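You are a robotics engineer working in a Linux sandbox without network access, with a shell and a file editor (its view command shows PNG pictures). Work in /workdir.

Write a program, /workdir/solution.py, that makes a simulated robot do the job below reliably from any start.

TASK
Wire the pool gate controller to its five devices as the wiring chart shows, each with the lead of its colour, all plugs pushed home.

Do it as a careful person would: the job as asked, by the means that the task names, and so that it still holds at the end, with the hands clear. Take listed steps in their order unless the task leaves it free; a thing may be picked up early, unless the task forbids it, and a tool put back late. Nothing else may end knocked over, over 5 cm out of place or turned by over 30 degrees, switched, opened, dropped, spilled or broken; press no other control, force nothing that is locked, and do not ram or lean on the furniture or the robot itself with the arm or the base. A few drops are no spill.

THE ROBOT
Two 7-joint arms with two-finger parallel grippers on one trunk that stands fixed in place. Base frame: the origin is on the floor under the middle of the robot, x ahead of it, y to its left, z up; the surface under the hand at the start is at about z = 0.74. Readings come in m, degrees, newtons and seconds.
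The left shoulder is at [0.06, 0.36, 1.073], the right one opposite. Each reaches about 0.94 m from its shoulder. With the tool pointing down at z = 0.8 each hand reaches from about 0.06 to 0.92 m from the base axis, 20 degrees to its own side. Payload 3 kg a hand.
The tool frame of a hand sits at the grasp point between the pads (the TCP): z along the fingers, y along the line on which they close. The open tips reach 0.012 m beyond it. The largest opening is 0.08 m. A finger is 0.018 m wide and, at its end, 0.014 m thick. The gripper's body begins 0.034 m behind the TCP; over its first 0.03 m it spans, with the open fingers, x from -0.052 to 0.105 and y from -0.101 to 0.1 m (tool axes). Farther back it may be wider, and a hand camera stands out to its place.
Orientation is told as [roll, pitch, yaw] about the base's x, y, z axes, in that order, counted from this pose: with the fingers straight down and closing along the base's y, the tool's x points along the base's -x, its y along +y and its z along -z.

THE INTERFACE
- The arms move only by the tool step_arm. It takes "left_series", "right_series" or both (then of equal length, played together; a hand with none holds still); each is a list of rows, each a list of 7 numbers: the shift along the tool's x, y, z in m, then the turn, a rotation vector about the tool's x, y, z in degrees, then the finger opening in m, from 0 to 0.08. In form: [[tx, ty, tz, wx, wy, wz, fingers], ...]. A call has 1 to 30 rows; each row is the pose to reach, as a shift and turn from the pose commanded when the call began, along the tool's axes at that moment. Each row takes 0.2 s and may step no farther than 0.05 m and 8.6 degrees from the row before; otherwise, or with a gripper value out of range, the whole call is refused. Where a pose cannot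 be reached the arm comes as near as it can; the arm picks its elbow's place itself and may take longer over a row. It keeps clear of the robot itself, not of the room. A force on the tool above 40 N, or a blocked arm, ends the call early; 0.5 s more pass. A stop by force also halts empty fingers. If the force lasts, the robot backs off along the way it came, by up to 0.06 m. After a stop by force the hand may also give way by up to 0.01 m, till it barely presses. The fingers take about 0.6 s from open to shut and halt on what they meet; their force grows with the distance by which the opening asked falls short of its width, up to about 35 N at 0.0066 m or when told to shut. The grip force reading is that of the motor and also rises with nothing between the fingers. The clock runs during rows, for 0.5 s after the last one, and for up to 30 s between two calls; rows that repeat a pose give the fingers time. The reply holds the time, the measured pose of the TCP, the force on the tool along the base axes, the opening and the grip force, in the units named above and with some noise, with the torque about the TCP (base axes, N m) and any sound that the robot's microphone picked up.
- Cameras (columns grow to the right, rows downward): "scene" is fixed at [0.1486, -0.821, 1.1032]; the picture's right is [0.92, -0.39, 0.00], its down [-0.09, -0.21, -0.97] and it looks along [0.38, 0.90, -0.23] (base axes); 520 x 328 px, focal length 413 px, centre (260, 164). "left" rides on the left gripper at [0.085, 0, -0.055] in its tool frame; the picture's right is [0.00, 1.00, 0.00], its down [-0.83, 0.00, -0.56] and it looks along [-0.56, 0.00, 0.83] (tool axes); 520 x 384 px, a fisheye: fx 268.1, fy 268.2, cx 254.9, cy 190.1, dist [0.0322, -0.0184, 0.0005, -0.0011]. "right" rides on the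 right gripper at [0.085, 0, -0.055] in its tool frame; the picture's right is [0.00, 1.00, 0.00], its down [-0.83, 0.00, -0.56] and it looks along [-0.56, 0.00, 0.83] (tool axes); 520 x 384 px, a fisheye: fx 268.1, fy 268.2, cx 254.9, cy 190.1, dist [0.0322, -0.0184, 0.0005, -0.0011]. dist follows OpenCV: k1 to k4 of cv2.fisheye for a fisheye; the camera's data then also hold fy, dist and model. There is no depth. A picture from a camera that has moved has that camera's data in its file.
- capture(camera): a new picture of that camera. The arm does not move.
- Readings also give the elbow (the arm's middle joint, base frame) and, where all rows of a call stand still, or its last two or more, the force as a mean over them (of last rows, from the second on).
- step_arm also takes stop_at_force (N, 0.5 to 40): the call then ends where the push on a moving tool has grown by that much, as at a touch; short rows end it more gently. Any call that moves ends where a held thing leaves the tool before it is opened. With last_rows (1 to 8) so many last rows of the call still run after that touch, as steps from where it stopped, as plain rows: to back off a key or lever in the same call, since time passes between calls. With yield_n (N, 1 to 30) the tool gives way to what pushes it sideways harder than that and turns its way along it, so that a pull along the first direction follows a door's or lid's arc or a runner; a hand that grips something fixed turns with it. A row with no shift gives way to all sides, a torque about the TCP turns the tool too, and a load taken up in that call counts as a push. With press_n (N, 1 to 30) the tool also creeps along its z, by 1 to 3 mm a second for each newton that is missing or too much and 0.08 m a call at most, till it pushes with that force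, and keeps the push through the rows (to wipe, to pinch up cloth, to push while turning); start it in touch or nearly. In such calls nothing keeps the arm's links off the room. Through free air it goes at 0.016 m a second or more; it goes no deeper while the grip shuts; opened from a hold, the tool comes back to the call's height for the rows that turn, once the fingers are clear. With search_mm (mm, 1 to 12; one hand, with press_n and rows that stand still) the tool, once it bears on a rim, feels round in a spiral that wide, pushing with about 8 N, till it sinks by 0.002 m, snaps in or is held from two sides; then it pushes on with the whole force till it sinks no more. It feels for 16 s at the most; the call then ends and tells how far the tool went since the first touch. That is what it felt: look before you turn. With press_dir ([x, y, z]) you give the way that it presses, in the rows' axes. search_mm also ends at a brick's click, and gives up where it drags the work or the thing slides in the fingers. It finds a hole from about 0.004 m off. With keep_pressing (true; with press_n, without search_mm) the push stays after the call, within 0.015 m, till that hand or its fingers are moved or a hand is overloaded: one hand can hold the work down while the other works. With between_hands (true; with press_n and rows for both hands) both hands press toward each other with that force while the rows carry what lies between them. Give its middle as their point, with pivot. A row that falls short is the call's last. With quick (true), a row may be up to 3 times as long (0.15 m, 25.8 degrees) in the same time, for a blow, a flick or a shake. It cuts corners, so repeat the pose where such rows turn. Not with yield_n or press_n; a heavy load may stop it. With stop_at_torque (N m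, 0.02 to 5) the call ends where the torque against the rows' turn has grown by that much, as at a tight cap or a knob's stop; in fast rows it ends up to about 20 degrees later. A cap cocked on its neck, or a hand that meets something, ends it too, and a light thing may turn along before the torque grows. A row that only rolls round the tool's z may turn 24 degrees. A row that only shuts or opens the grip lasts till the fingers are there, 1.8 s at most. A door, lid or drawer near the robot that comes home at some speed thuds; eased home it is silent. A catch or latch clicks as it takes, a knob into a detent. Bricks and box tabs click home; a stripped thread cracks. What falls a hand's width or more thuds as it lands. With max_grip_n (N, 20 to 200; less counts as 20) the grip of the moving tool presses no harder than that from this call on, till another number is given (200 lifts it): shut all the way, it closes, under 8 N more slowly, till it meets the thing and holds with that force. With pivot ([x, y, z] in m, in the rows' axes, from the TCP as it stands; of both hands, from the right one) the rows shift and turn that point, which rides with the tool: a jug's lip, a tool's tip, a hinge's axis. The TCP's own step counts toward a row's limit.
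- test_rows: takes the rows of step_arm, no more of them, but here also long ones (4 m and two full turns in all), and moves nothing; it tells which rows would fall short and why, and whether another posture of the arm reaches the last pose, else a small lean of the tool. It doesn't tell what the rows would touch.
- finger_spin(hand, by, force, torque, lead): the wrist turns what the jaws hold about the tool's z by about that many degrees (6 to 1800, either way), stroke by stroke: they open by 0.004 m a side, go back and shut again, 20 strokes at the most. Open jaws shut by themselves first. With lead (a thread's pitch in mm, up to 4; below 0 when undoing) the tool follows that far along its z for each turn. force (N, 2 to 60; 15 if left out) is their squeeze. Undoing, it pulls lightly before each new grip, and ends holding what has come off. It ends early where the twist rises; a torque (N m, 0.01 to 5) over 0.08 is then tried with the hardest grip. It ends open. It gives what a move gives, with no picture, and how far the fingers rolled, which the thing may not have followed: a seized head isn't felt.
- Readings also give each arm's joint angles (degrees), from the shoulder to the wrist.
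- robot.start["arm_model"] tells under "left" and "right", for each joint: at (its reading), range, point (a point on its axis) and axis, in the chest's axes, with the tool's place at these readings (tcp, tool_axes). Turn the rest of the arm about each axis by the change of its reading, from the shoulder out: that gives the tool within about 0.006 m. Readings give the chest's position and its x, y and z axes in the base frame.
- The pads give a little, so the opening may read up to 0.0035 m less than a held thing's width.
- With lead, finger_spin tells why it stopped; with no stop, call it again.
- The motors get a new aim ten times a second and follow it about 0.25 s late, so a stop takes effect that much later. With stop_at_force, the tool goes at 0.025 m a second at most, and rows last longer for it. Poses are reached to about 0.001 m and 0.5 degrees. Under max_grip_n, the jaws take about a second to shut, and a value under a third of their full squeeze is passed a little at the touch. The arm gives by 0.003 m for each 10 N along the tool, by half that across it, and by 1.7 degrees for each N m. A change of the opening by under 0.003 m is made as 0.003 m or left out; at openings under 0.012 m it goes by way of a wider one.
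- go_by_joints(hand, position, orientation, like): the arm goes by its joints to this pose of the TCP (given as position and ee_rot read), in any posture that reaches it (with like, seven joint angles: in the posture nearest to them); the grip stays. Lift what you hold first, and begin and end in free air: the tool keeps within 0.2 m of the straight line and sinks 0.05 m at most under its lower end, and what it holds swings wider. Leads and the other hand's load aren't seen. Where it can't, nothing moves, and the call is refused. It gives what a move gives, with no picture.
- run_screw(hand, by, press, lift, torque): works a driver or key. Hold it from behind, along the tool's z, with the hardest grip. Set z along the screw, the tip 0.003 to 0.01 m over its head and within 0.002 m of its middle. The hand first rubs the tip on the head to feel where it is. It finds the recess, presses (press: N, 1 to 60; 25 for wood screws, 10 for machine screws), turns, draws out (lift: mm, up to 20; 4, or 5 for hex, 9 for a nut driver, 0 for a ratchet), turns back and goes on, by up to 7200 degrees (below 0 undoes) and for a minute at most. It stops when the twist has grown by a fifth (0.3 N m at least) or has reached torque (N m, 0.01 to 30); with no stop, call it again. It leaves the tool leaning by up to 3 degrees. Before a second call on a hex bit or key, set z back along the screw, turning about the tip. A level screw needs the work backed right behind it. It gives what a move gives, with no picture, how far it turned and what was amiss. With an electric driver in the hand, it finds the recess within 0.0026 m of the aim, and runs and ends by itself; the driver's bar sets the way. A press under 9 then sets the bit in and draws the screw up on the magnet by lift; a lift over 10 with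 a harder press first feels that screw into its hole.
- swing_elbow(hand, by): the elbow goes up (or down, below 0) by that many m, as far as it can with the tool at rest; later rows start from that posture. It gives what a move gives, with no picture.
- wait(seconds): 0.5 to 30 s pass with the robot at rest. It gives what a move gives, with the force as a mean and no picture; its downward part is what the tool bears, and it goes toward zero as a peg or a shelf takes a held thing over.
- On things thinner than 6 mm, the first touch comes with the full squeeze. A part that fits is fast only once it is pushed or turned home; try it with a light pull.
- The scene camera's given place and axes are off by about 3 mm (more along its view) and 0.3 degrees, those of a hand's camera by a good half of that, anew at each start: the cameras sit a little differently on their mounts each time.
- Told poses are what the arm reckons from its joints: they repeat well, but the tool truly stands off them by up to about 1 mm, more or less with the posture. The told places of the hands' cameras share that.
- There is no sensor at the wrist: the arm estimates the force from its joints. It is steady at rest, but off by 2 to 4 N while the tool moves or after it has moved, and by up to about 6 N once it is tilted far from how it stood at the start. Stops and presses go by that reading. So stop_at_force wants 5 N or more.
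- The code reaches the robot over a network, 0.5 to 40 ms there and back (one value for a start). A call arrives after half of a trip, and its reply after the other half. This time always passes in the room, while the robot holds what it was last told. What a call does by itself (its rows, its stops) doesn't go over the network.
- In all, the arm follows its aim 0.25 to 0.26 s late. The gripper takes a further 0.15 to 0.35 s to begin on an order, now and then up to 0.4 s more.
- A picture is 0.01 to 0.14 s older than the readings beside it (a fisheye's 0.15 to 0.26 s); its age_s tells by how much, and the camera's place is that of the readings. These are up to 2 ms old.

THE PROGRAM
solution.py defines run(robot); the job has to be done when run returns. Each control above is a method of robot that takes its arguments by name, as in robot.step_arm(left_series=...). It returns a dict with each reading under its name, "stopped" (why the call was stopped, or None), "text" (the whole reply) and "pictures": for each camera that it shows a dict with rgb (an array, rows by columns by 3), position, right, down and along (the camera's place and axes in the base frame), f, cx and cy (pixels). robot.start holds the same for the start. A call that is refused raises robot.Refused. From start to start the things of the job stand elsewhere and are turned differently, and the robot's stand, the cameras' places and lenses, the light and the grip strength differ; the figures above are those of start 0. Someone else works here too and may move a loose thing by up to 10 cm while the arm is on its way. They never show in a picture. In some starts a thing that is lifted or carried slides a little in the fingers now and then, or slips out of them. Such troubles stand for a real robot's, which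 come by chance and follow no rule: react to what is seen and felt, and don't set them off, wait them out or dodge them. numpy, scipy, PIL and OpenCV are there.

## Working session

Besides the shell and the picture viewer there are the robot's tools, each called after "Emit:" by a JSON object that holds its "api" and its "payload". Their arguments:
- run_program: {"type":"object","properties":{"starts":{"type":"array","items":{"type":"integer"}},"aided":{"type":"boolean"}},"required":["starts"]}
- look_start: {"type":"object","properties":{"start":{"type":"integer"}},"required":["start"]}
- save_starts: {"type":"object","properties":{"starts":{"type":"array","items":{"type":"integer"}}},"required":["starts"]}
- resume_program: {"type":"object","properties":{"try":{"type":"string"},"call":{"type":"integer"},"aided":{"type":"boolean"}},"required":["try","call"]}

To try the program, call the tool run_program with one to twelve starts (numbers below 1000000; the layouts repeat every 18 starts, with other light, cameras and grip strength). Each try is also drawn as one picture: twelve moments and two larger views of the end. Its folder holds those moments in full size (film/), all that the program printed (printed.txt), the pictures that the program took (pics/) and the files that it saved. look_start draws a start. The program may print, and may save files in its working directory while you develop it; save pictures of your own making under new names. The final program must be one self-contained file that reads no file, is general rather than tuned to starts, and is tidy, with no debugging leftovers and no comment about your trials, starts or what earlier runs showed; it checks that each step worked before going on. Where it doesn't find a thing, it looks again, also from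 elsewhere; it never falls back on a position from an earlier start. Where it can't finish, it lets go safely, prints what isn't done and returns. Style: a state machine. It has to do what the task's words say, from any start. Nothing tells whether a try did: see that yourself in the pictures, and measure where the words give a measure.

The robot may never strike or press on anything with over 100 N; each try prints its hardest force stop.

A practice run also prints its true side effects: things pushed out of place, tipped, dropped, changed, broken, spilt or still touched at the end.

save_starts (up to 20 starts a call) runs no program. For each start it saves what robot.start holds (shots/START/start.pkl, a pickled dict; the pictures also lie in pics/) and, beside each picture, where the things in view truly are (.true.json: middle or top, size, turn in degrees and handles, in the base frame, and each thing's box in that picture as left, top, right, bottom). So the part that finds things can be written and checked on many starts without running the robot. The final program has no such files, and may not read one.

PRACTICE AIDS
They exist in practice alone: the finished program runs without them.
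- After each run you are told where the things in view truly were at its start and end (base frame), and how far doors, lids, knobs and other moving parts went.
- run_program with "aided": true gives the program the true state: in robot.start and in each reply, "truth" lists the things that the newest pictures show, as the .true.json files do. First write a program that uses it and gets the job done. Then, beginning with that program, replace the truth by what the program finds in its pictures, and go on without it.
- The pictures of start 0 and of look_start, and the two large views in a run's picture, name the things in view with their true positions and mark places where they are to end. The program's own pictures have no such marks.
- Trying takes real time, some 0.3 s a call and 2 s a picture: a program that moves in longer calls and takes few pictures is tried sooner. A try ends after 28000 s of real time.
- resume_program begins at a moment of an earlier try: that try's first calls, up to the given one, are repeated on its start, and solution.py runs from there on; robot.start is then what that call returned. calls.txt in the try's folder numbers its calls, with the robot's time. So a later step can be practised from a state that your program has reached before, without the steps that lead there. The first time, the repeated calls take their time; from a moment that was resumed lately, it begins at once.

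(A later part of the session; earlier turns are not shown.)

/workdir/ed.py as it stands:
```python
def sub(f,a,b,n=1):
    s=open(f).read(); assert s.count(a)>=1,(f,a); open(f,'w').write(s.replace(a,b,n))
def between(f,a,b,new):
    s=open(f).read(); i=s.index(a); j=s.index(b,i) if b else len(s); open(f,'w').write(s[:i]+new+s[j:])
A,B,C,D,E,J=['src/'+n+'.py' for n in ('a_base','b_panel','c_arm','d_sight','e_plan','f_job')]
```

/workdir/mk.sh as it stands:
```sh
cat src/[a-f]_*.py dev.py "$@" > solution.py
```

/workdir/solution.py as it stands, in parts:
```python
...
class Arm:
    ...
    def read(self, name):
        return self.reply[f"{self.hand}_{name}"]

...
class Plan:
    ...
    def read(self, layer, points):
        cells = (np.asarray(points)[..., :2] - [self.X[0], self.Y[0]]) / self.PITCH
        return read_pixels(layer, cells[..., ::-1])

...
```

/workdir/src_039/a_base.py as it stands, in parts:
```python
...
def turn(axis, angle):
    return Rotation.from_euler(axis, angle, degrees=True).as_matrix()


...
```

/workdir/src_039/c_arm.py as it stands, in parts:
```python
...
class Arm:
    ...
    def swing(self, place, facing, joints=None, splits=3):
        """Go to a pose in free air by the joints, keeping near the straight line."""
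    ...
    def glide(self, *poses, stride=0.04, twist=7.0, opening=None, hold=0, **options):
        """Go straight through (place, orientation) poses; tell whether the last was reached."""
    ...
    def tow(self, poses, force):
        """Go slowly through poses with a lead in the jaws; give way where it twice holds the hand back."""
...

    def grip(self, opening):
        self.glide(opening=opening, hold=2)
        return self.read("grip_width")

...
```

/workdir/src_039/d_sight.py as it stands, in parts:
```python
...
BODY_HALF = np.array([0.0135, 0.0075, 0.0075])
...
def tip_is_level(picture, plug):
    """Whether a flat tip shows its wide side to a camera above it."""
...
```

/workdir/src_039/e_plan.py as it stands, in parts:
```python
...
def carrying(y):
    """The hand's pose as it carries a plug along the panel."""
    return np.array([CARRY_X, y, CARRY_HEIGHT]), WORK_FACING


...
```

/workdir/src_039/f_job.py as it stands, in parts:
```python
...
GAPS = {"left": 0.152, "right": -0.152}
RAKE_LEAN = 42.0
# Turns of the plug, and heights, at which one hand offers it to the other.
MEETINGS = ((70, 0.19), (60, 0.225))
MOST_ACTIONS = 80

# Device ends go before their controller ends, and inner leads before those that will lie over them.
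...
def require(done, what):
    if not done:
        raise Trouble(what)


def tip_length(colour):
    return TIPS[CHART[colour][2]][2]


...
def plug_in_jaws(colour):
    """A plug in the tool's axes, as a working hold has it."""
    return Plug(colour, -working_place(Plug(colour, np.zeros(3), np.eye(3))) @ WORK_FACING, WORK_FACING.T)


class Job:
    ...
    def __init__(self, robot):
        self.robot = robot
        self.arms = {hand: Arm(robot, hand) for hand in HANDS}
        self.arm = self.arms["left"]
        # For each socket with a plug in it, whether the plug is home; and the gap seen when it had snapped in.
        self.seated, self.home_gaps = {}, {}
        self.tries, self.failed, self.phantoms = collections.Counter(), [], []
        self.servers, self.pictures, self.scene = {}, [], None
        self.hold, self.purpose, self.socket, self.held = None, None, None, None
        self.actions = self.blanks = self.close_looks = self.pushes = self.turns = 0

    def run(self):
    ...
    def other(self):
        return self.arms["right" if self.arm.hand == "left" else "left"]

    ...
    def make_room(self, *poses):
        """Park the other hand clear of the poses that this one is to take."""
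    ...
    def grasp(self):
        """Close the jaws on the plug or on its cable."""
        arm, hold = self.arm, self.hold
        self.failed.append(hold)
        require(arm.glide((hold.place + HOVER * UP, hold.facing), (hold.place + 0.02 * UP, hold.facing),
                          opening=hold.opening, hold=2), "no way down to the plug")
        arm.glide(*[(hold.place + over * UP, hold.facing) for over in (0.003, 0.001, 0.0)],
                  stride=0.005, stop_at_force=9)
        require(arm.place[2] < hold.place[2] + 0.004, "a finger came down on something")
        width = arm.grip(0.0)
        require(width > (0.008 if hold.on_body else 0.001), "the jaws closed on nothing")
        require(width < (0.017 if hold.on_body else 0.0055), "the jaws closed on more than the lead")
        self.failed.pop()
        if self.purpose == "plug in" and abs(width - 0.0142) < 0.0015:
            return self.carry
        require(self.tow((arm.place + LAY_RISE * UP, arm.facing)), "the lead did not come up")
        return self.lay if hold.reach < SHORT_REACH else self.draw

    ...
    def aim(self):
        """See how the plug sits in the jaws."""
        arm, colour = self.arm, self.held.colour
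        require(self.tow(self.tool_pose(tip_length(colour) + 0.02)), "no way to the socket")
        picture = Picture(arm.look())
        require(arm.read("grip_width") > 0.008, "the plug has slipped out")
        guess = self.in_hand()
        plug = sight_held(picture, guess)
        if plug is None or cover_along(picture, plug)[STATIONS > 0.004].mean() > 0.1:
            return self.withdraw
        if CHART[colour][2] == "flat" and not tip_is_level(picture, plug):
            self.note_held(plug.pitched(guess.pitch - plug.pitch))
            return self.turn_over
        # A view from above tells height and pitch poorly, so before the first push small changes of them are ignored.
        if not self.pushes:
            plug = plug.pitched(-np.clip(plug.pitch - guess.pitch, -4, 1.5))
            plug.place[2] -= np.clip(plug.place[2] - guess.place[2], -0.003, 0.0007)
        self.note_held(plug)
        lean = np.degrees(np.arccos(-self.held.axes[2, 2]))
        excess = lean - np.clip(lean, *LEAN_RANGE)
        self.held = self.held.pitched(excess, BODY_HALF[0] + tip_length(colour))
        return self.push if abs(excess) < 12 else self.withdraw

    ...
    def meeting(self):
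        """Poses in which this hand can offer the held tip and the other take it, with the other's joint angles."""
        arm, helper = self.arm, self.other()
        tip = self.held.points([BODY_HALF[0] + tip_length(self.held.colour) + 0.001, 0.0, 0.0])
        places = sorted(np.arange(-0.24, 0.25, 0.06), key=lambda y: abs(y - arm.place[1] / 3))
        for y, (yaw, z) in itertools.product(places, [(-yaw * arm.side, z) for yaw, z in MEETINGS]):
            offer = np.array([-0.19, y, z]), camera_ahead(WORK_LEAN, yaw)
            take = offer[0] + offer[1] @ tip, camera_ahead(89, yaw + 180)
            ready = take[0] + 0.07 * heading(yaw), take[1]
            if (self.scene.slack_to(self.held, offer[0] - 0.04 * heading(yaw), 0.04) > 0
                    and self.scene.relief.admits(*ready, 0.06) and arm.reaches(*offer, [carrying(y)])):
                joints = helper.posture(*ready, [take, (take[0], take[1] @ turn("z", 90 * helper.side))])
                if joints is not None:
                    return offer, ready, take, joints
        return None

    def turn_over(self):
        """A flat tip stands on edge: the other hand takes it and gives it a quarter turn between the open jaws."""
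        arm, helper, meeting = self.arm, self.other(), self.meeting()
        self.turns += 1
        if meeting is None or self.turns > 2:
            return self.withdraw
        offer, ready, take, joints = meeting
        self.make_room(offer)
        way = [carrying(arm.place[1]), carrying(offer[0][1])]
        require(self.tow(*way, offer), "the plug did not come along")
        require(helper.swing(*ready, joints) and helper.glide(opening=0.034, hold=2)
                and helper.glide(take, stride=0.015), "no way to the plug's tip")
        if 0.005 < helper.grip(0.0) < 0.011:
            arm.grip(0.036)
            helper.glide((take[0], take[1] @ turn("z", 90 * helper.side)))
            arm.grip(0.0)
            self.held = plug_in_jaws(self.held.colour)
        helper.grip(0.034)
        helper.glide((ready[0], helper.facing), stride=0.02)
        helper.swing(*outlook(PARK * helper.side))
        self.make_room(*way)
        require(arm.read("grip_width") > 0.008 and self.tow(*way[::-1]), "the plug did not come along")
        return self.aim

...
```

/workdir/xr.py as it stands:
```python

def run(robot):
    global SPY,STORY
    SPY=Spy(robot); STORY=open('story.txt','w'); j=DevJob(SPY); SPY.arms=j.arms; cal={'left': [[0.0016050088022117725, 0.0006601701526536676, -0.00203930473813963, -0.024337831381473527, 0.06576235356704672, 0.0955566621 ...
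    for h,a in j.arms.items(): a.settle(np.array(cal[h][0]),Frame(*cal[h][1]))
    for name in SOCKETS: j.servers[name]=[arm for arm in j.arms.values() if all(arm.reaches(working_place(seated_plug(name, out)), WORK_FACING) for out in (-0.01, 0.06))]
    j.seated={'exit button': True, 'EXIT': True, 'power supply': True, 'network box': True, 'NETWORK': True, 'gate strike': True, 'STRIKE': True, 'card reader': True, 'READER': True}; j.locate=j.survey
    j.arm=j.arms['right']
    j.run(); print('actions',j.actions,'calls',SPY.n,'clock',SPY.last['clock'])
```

```bash
cd /workdir && sed -n 52,70p runs/036_start78/story.txt; grep -n "BODY_HALF =" src/*.py; python3 - <<'EOF'
from ed import *
sub(C,'''    def grip(self, opening):
        self.glide(opening=opening, hold=2)
''','''    def grip(self, opening, force=200):
        self.glide(opening=opening, hold=2, max_grip_n=force)
''')
sub(J,'''        width = arm.grip(0.0)
        require(width > (0.008''','''        width = arm.grip(0.0, GENTLE_GRIP)
        require(width > (0.008''')
sub(J,'''        if self.purpose == "plug in" and abs(width - 0.0142) < 0.0015:
            return self.carry
''','''        # The full squeeze would wedge a cable that lies between finger and plug hard against the table.
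        if width < 2 * BODY_HALF[1]:
            if arm.grip(0.0) > 0.0127 and self.purpose == "plug in":
                return self.carry
''')
sub(J,'''RAKE_LEAN = 42.0
''','''RAKE_LEAN = 42.0
GENTLE_GRIP = 20
''')
sub(J,'''        self.hold, self.purpose, self.socket, self.held = None, None, None, None
''','''        self.hold, self.purpose, self.socket, self.held, self.felt_level = None, None, None, None, False
''')
sub(J,'''        self.pushes = self.turns = 0
        if self.purpose''','''        self.pushes, self.turns, self.felt_level = 0, 0, False
        if self.purpose''')
sub(J,'''== "flat" and not tip_is_level(picture, plug):''','''== "flat" and not (self.felt_level or tip_is_level(picture, plug)):''')
sub(J,'''tip_length(self.held.colour) + 0.001, 0.0, 0.0])''','''tip_length(self.held.colour) + 0.003, 0.0, 0.0])''')
between(J,'''    def turn_over(self):''','''        helper.grip(0.034)
        helper.glide((ready[0]''','''    def take_tip(self, place, facing):
        """Close the other hand on the held tip and tell its width; try again if the jaws meet the body or nothing."""
        helper = self.other()
        for _ in range(3):
            helper.grip(0.034)
            require(helper.glide((place, facing), stride=0.015), "no way to the plug's tip")
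            width = helper.grip(0.0)
            if 0.005 < width < 0.0125:
                return width
            place = place + facing[:, 2] * (0.004 if width <= 0.005 else -0.004)
        return None

    def turn_over(self):
        """A flat tip stands on edge: the other hand takes it and gives it a quarter turn between the open jaws."""
        arm, helper, meeting = self.arm, self.other(), self.meeting()
        self.turns += 1
        if meeting is None or self.turns > 2:
            return self.withdraw
        offer, ready, take, joints = meeting
        self.make_room(offer)
        way = [carrying(arm.place[1]), carrying(offer[0][1])]
        require(self.tow(*way, offer), "the plug did not come along")
        require(helper.swing(*ready, joints), "no way to the plug's tip")
        width = self.take_tip(*take)
        if width and width > 0.0095:
            self.felt_level = True
        elif width:
            arm.grip(0.036)
            helper.glide((helper.place, helper.facing @ turn("z", 90 * helper.side)))
            arm.grip(0.0)
            self.held = plug_in_jaws(self.held.colour)
''')
EOF
awk '$1>=432 && $1<=455' runs/036_start78/log.txt | cut -c1-150
```

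```text
408 #11 plug in l green->EXIT at[-237, 247] y83 reach8 hy83 l35 g2 o28 c0.0 
415   took , 248] y82 reach8 hy82 l35 g2 o28 c0.0 w 0.0143
422   aim [ 0.1  0.9  0.7 -3.4] push
424   push [-5.2  0.2  0.2]  
426   ease 2 S release
431     gap EXIT 0.8
431   release survey 6
443 #12 plug in l blue->card reader at[-154, 371] y94 reach8 hy94 l35 g2 o28 c0.0 
450   took , 371] y94 reach8 hy94 l35 g2 o28 c0.0 w 0.0143
457   aim [ -2.4   0.7  -2.9 -12.7] turn_over
474   aim [ -0.1   0.2  -1.7 -11.9] turn_over
491   aim [  0.2  -0.5   5.8 -15.2] turn_over
495   laid [-214.  192.] 100
509 #13 plug in l blue->card reader at[-215, 220] y42 reach8 hy42 l35 g2 o28 c0.0 
516   took , 219] y42 reach8 hy42 l35 g2 o28 c0.0 w 0.0143
523   aim [-0.3  0.6  1.8 -4.2] push
525   push [-5.9 -0.1  0.1]  
527   ease 2 S release
532     gap card reader 0.1
src/d_sight.py:9:BODY_HALF = np.array([0.0135, 0.0075, 0.0075])
432 t=725 go_b right [0.5293, -0.2001, 0.941] [-0.1, 10.3, 0.0] F [0.9, 1.5, 1.7] w 0.0602 [-58, 31, 79, 128, -31, 60, 41]   0.5s
434 capture right 1.5s
435 t=728 step left [0.5638, 0.2402, 0.93] [0.2, 34.9, -179.9] F [0.7, -0.8, 0.6] w 0.0605 [-66, 18, 73, 141, -100, 17, -85]   1.1s
436 t=731 go_b left [0.5466, 0.1951, 0.9354] [21.0, 4.7, -82.5] F [0.2, 0.2, -1.0] w 0.0605 [-62, 19, 82, 140, -63, 35, -16]   1.8s
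437 t=733 go_b left [0.5288, 0.1497, 0.941] [0.0, 10.0, 0.1] F [-0.2, 1.2, 0.3] w 0.0605 [-49, 32, 76, 125, -30, 60, 45]   1.2s
439 capture left 1.0s
440 t=736 go_b left [0.5288, 0.3251, 0.9411] [-0.1, 9.9, -0.1] F [0.5, -0.4, 0.6] w 0.0605 [-79, 30, 86, 133, -33, 61, 29]   1.2s
441 t=737 go_b left [0.5279, 0.5005, 0.9409] [-0.1, 9.9, 0.0] F [0.2, 0.4, 0.7] w 0.0605 [-95, 35, 83, 128, -40, 65, 13]   0.7s
443 capture left 0.9s
444 t=742 go_b left [0.5, 0.5126, 0.9298] [-0.2, 35.1, -86.1] F [-0.7, 0.5, 0.7] w 0.0605 [-96, 14, 87, 142, -64, 56, -49]   2.5s
445 t=746 step left [0.5003, 0.5125, 0.8264] [-0.1, 35.0, -85.9] F [-0.9, 0.9, 1.9] w 0.0605 [-70, 31, 59, 138, -84, 61, -34]   3.0s
447 capture left 1.1s
448 t=751 step left [0.4995, 0.5122, 0.776] [-0.1, 35.0, -85.9] F [-0.9, 0.3, 1.6] w 0.0283 [-65, 40, 52, 136, -91, 63, -28]   1.9s
449 t=752 step left [0.5001, 0.5123, 0.7567] [-0.1, 35.0, -85.9] F [-0.4, -0.3, 1.2] w 0.0283 [-63, 42, 50, 134, -94, 63, -27]   1.1s
450 t=754 step left [0.5001, 0.5123, 0.7567] [-0.1, 35.0, -85.9] F [-0.5, -0.4, 1.4] w 0.0143 [-63, 42, 50, 134, -94, 63, -27]   1.8s
451 t=758 step left [0.4998, 0.512, 0.8343] [-0.1, 35.0, -85.9] F [-1.0, -0.5, 0.1] w 0.0143 [-71, 30, 60, 139, -82, 60, -34]   11.7s
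452 t=758 step left [0.4998, 0.5117, 0.8345] [-0.1, 35.0, -85.9] F [-0.3, -0.2, 0.1] w 0.0143 [-71, 30, 60, 139, -82, 60, -34]   1.3s
453 t=762 step left [0.5388, 0.432, 0.8342] [0.0, 35.2, -179.7] F [0.2, 0.5, -0.7] w 0.0143 [-78, 35, 56, 138, -139, 14, -78]   10.0s
454 t=766 step left [0.5387, 0.3639, 0.8346] [-0.1, 35.2, -179.8] F [0.0, 0.3, 0.6] w 0.0143 [-72, 34, 59, 141, -135, 20, -73]   7.7s
455 t=769 step left [0.599, 0.3647, 0.7987] [-0.1, 35.2, -179.8] F [0.2, 0.4, 0.9] w 0.0143 [-61, 45, 51, 130, -133, 23, -80]   8.1s
```

```bash
cd /workdir && python3 rs.py 036_start78 431 && python3 -c "import ast;ast.parse(open('solution.py').read())" && ls runs | tail -30 | tr '\n' ' '
```

```text
{'exit button': 0.0006, 'gate strike': 0.0007, 'STRIKE': -0.0004, 'network box': 0.0011, 'POWER': 0.0011, 'EXIT': 0.0008}
037_start83 037_start84 037_start85 037_start88 037_start89 037_start91 037_start93 037_start94 037_start98 038_start83 039_start100 039_start101 039_start102 039_start104 039_start105 039_start107 039_start108 039_start117 039_start92 039_start95 039_start96 039_start97 040_start107 041_start107 042_start107 043_start107 044_start107 045_start79 046_start90 047_start81 
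```

Emit:
{"api": "resume_program", "payload": {"try": "036_start78", "call": 431}}

```text
start 78: the program ran to its end; ended at 1327 s after 374 calls; force stops 0; side effects: none; picture: runs/048_start78/film.png
truly, at the start (base frame, m): blue gate lead middle [0.551, 0.268, 0.746]; blue plug middle [0.577, 0.552, 0.747], turned 33.0 degrees; blue plug middle [0.566, -0.018, 0.747], turned -177.0 degrees; red gate lead middle [0.605, 0.161, 0.743]; red plug middle [0.602, 0.444, 0.747], turned 5.0 degrees; red plug middle [0.583, -0.119, 0.747], turned -179.0 degrees; green gate lead middle [0.425, 0.219, 0.743]; green plug middle [0.437, 0.507, 0.747], turned -2.0 degrees; green plug middle [0.414, -0.069, 0.747], turned 178.0 degrees; orange gate lead middle [0.56, 0.187, 0.745]; orange plug middle [0.472, 0.336, 0.747], turned 100.0 degrees; orange plug middle [0.638, -0.021, 0.748], turned -136.0 degrees; yellow gate lead middle [0.52, 0.152, 0.744]; yellow plug middle [0.584, 0.427, 0.747], turned -11.0 degrees; yellow plug middle [0.475, -0.127, 0.747], turned 173.0 degrees
truly, at the end (base frame, m): blue gate lead middle [0.543, 0.23, 0.758]; blue plug middle [0.642, 0.365, 0.79], turned 90.0 degrees; blue plug middle [0.642, 0.06, 0.79], turned 89.0 degrees; red gate lead middle [0.568, 0.266, 0.77]; red plug middle [0.641, 0.485, 0.79], turned -127.0 degrees; red plug middle [0.641, 0.195, 0.79], turned -90.0 degrees; green gate lead middle [0.557, 0.119, 0.771]; green plug middle [0.643, 0.24, 0.79], turned -90.0 degrees; green plug middle [0.643, -0.06, 0.79], turned -90.0 degrees; orange gate lead middle [0.552, 0.031, 0.763]; orange plug middle [0.641, 0.105, 0.79], turned -90.0 degrees; orange plug middle [0.641, -0.145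, 0.79], turned -137.0 degrees; yellow gate lead middle [0.573, 0.008, 0.77]; yellow plug middle [0.642, 0.15, 0.79], turned 90.0 degrees; yellow plug middle [0.643, -0.225, 0.79], turned -90.0 degrees
All ten plugs are home.
actions 7 calls 374 clock 1326.9
```

```bash
cd /workdir; cat runs/048_start78/story.txt | cut -c1-120; awk '$1>=14 && $1<=48' runs/048_start78/log.txt | cut -c1-130
```

```text
12 #0 plug in l blue->card reader at[-154, 371] y94 reach8 hy94 l35 g2 o28 c0.0 
20   took , 370] y94 reach8 hy94 l35 g2 o28 c0.0 w 0.0143
27   aim [ -2.    0.6   0.3 -14.1] turn_over
46   aim [-0.3  0.4  0.9 -1.6] push
48   push [-5.6 -0.4 -1. ]  
50   ease 2 S release
55     gap card reader 0.2
55   release survey 7
67 #1 plug in r blue->READER at[-120, -194] y-91 reach8 hy-91 l35 g6 o28 c0.4 
75   took 193] y-92 reach8 hy-92 l35 g6 o28 c0.4 w 0.0143
82   aim [ -1.9  -0.1  -0.1 -13.8] turn_over
100   aim [ 0.   0.4 -8.1  0.5] push
102   push [-6.9  0.8  0. ]  
105   ease 3 S release
110     gap READER 0.2
110   release survey 8
121 #2 plug in l yellow->NETWORK at[-175, 110] y113 reach8 hy113 l35 g6 o28 c1.0 
129   took 110] y113 reach8 hy113 l35 g6 o28 c1.0 w 0.0143
136   aim [ -2.3   0.5  -0.8 -12.2] turn_over
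156   aim [-1.5  0.7 -6.  -2.4] push
158   push [-8.1 -0.1  0.5]  
162   ease 4 S release
167     gap NETWORK 1.5
167   release survey 9
178 #3 plug in l red->power supply at[-144, 286] y76 reach8 hy76 l35 g2 o28 c0.0 
186   took , 286] y77 reach8 hy77 l35 g2 o28 c0.0 w 0.0143
193   aim [-0.4  0.8 -0.2 -2.4] push
195   push [-4.8  0.2  0. ]  
197   ease 2 S release
202     gap power supply 0.1
202   release survey 10
205     gap power supply -0.3
208     gap card reader 0.3
211     gap EXIT 0.7
214     gap POWER 1.0
217     gap NETWORK 1.5
224     gap STRIKE -0.4
227     gap READER 0.2
230     gap exit button 0.6
233     gap gate strike 0.8
236     gap network box 1.0
236   inspect survey 8
249 #4 RESEAT POWER 
254     gap POWER 0.7
257   reseat ease 8
262   ease 5  release
267     gap POWER 0.8
267   release survey 9
278 #5 RESEAT network box 
282     gap network box 1.1
285   reseat ease 9
290   ease 5  release
295     gap network box 1.2
295   release survey 9
308 #6 RESEAT network box 
312     gap network box 0.9
315   reseat ease 9
320   ease 5  back_off
321   POP in back_off
324   aim [-0.9  0.2 -0.5  0.1] push
326   push [-5.5 -0.5 -0.4]  
328   ease 2 S release
333     gap network box 0.8
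333   release survey 10
340     gap power supply -0.1
343     gap card reader 0.2
346     gap EXIT 0.5
349     gap POWER 0.6
352     gap NETWORK 1.7
359     gap STRIKE -0.3
362     gap READER 0.3
365     gap exit button 0.8
368     gap gate strike 0.7
371     gap network box 1.1
371   inspect finish 10
14 t=747 step left [0.5001, 0.5124, 0.8259] [0.3, 35.1, -85.9] F [-0.6, 1.7, 0.9] w 0.0605 [-70, 31, 59, 139, -84, 61, -33]   2.0s
16 capture left 0.8s
17 t=751 step left [0.4999, 0.5119, 0.7767] [-0.2, 34.9, -85.8] F [-1.3, 0.4, 1.1] w 0.0283 [-65, 39, 52, 136, -91, 63, -28]   1.2
18 t=753 step left [0.4996, 0.5118, 0.757] [-0.2, 34.9, -85.8] F [-0.8, -0.4, 1.9] w 0.0283 [-63, 42, 50, 134, -93, 63, -27]   1.0
19 t=755 step left [0.4996, 0.5118, 0.7571] [-0.2, 34.9, -85.8] F [-0.8, -0.3, 1.9] w 0.0147 [-63, 42, 50, 134, -93, 63, -27]   1.
20 t=756 step left [0.4996, 0.5118, 0.7571] [-0.2, 34.9, -85.8] F [-0.8, -0.4, 1.9] w 0.0143 [-63, 42, 50, 134, -93, 63, -27]   0.
21 t=760 step left [0.5003, 0.5122, 0.8353] [-0.2, 34.9, -85.8] F [-1.2, 0.2, -0.6] w 0.0143 [-72, 30, 61, 139, -82, 61, -35]   13
22 t=760 step left [0.5004, 0.5121, 0.8351] [-0.2, 34.9, -85.8] F [-1.1, 0.1, -0.5] w 0.0143 [-72, 30, 61, 139, -82, 61, -35]   1.
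23 t=764 step left [0.5394, 0.4321, 0.8359] [0.4, 34.8, -179.3] F [0.3, 0.4, -0.3] w 0.0143 [-77, 35, 56, 138, -138, 13, -78]   16
24 t=768 step left [0.5394, 0.3656, 0.8354] [0.3, 34.8, -179.7] F [0.4, 1.8, -0.9] w 0.0143 [-72, 35, 60, 141, -134, 20, -75]   11
25 t=771 step left [0.5997, 0.3655, 0.7994] [0.4, 34.8, -179.7] F [-1.5, -0.2, -0.7] w 0.0143 [-62, 46, 52, 129, -132, 23, -82]   
27 capture left 1.0s
28 t=776 step left [0.5386, 0.3644, 0.8349] [-0.2, 35.0, 180.0] F [0.1, 0.1, -1.1] w 0.0143 [-72, 35, 60, 141, -134, 21, -75]   12
29 t=783 step left [0.5395, 0.2095, 0.8344] [-0.3, 34.9, 180.0] F [-0.6, 2.0, -0.1] w 0.0143 [-53, 38, 64, 141, -122, 36, -70]   2
30 t=788 step left [0.4646, 0.2087, 0.9294] [-0.1, 34.8, 110.3] F [1.4, 0.4, -1.2] w 0.0143 [-49, 21, 50, 133, -140, -27, -107]   
31 t=790 go_b right [0.5019, 0.111, 0.9213] [4.2, 89.1, -65.6] F [0.3, 2.8, -1.6] w 0.0602 [-34, 90, 76, 116, 14, 30, 66]   10.9s
32 t=792 step right [0.5018, 0.1108, 0.9213] [5.6, 89.1, -64.2] F [0.6, 2.7, -1.4] w 0.0343 [-34, 90, 76, 116, 14, 30, 66]   2.5s
33 t=793 step right [0.4774, 0.1764, 0.9215] [6.6, 89.1, -63.2] F [1.2, 4.8, 0.0] w 0.0343 [-23, 87, 76, 111, 27, 26, 57]   3.6s
34 t=795 step right [0.4776, 0.1767, 0.9214] [8.3, 89.1, -61.4] F [1.4, 5.8, 0.0] w 0.0073 [-23, 87, 76, 111, 27, 26, 57]   3.1s
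35 t=796 step left [0.4644, 0.2088, 0.9292] [-0.1, 34.8, 110.3] F [0.7, 0.3, -0.4] w 0.0364 [-49, 21, 50, 133, -140, -27, -107]   
36 t=799 step right [0.4776, 0.1767, 0.9211] [89.2, 0.1, 20.1] F [0.0, 2.4, -1.8] w 0.0073 [-23, 87, 76, 111, 28, 26, -33]   10.2s
37 t=800 step left [0.4652, 0.2092, 0.9292] [-0.2, 34.8, 110.5] F [2.5, -0.7, -0.2] w 0.0143 [-49, 21, 50, 133, -140, -27, -107]  
38 t=802 step right [0.4775, 0.1765, 0.921] [88.9, -0.2, 20.2] F [-0.6, 3.7, -0.5] w 0.0343 [-23, 87, 76, 111, 27, 26, -33]   8.0s
39 t=804 step right [0.5009, 0.111, 0.9209] [88.9, -0.2, 20.2] F [-0.3, 4.8, -2.7] w 0.0343 [-32, 84, 74, 115, 26, 32, -32]   3.8s
40 t=805 go_b right [0.5154, -0.0452, 0.9311] [54.1, 6.5, 25.9] F [0.7, 2.9, 1.4] w 0.0343 [-48, 59, 74, 123, -3, 46, 1]   5.1s
41 t=807 go_b right [0.5294, -0.2011, 0.9414] [0.2, 10.2, -0.1] F [0.4, 1.7, -0.6] w 0.0343 [-59, 31, 80, 128, -31, 60, 41]   3.0s
42 t=812 step left [0.5394, 0.2095, 0.8342] [-0.5, 35.0, -179.9] F [0.4, -0.4, 0.2] w 0.0143 [-54, 40, 66, 141, -122, 39, -71]   1
43 t=819 step left [0.5393, 0.3648, 0.8348] [-0.5, 35.0, -180.0] F [-0.1, -1.2, -1.5] w 0.0143 [-74, 36, 61, 142, -134, 22, -77]  
44 t=822 step left [0.5997, 0.3648, 0.7987] [-0.5, 34.9, -180.0] F [-0.2, 0.4, -0.3] w 0.0143 [-64, 47, 53, 130, -131, 25, -83]   
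46 capture left 1.2s
47 t=825 step left [0.6178, 0.3638, 0.7982] [0.2, 34.7, 179.9] F [-1.3, -1.2, -0.2] w 0.0143 [-61, 48, 52, 127, -129, 24, -86]   6
48 t=828 step left [0.6272, 0.3641, 0.7977] [0.4, 34.7, 180.0] F [-9.6, 0.2, -0.4] w 0.0143 [-60, 49, 51, 125, -127, 23, -87]   5.
```

```bash
cd /workdir && python3 - <<'EOF'
from ed import *
sub(J,'''        if width < 2 * BODY_HALF[1]:
            if arm.grip(0.0) > 0.0127 and self.purpose == "plug in":
                return self.carry
''','''        if width < CLEAN_WIDTH:
            width = arm.grip(0.0)
        if self.purpose == "plug in" and 0.0127 < width < CLEAN_WIDTH:
            return self.carry
''')
sub(J,'''GENTLE_GRIP = 20
''','''# The first squeeze in newtons, and the widest opening at which it has a plug and nothing else.
GENTLE_GRIP, CLEAN_WIDTH = 20, 0.0151
''')
sub(J,'''RAKE_LEAN = 42.0
# The first''','''RAKE_LEAN = 42.0
MOST_ACTIONS = 80
# The first''')
sub(J,'''(60, 0.225))
MOST_ACTIONS = 80
''','''(60, 0.225))
''')
EOF
cat src/[a-f]_*.py > solution.py; awk 'length>120' solution.py; python3 -m pyflakes solution.py 2>&1 | head; python3 -c "import solution"; rm -rf src_049; cp -r src src_049; diff src_039/f_job.py src/f_job.py
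```

```text
python3.13: No module named pyflakes
9a10,12
> MOST_ACTIONS = 80
> # The first squeeze in newtons, and the widest opening at which it has a plug and nothing else.
> GENTLE_GRIP, CLEAN_WIDTH = 20, 0.0151
12d14
< MOST_ACTIONS = 80
65c67
<         self.hold, self.purpose, self.socket, self.held = None, None, None, None
---
>         self.hold, self.purpose, self.socket, self.held, self.felt_level = None, None, None, None, False
209c211
<         self.pushes = self.turns = 0
---
>         self.pushes, self.turns, self.felt_level = 0, 0, False
329c331
<         width = arm.grip(0.0)
---
>         width = arm.grip(0.0, GENTLE_GRIP)
333c335,338
<         if self.purpose == "plug in" and abs(width - 0.0142) < 0.0015:
---
>         # The full squeeze would wedge a cable that lies between finger and plug hard against the table.
>         if width < CLEAN_WIDTH:
>             width = arm.grip(0.0)
>         if self.purpose == "plug in" and 0.0127 < width < CLEAN_WIDTH:
416c421
<         if CHART[colour][2] == "flat" and not tip_is_level(picture, plug):
---
>         if CHART[colour][2] == "flat" and not (self.felt_level or tip_is_level(picture, plug)):
511c516
<         tip = self.held.points([BODY_HALF[0] + tip_length(self.held.colour) + 0.001, 0.0, 0.0])
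---
>         tip = self.held.points([BODY_HALF[0] + tip_length(self.held.colour) + 0.003, 0.0, 0.0])
523a529,540
>     def take_tip(self, place, facing):
>         """Close the other hand on the held tip and tell its width; try again if the jaws meet the body or nothing."""
>         helper = self.other()
>         for _ in range(3):
>             helper.grip(0.034)
>             require(helper.glide((place, facing), stride=0.015), "no way to the plug's tip")
>             width = helper.grip(0.0)
>             if 0.005 < width < 0.0125:
>                 return width
>             place = place + facing[:, 2] * (0.004 if width <= 0.005 else -0.004)
>         return None
> 
534,536c551,555
<         require(helper.swing(*ready, joints) and helper.glide(opening=0.034, hold=2)
<                 and helper.glide(take, stride=0.015), "no way to the plug's tip")
<         if 0.005 < helper.grip(0.0) < 0.011:
---
>         require(helper.swing(*ready, joints), "no way to the plug's tip")
>         width = self.take_tip(*take)
>         if width and width > 0.0095:
>             self.felt_level = True
>         elif width:
538c557
<             helper.glide((take[0], take[1] @ turn("z", 90 * helper.side)))
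---
>             helper.glide((helper.place, helper.facing @ turn("z", 90 * helper.side)))
```

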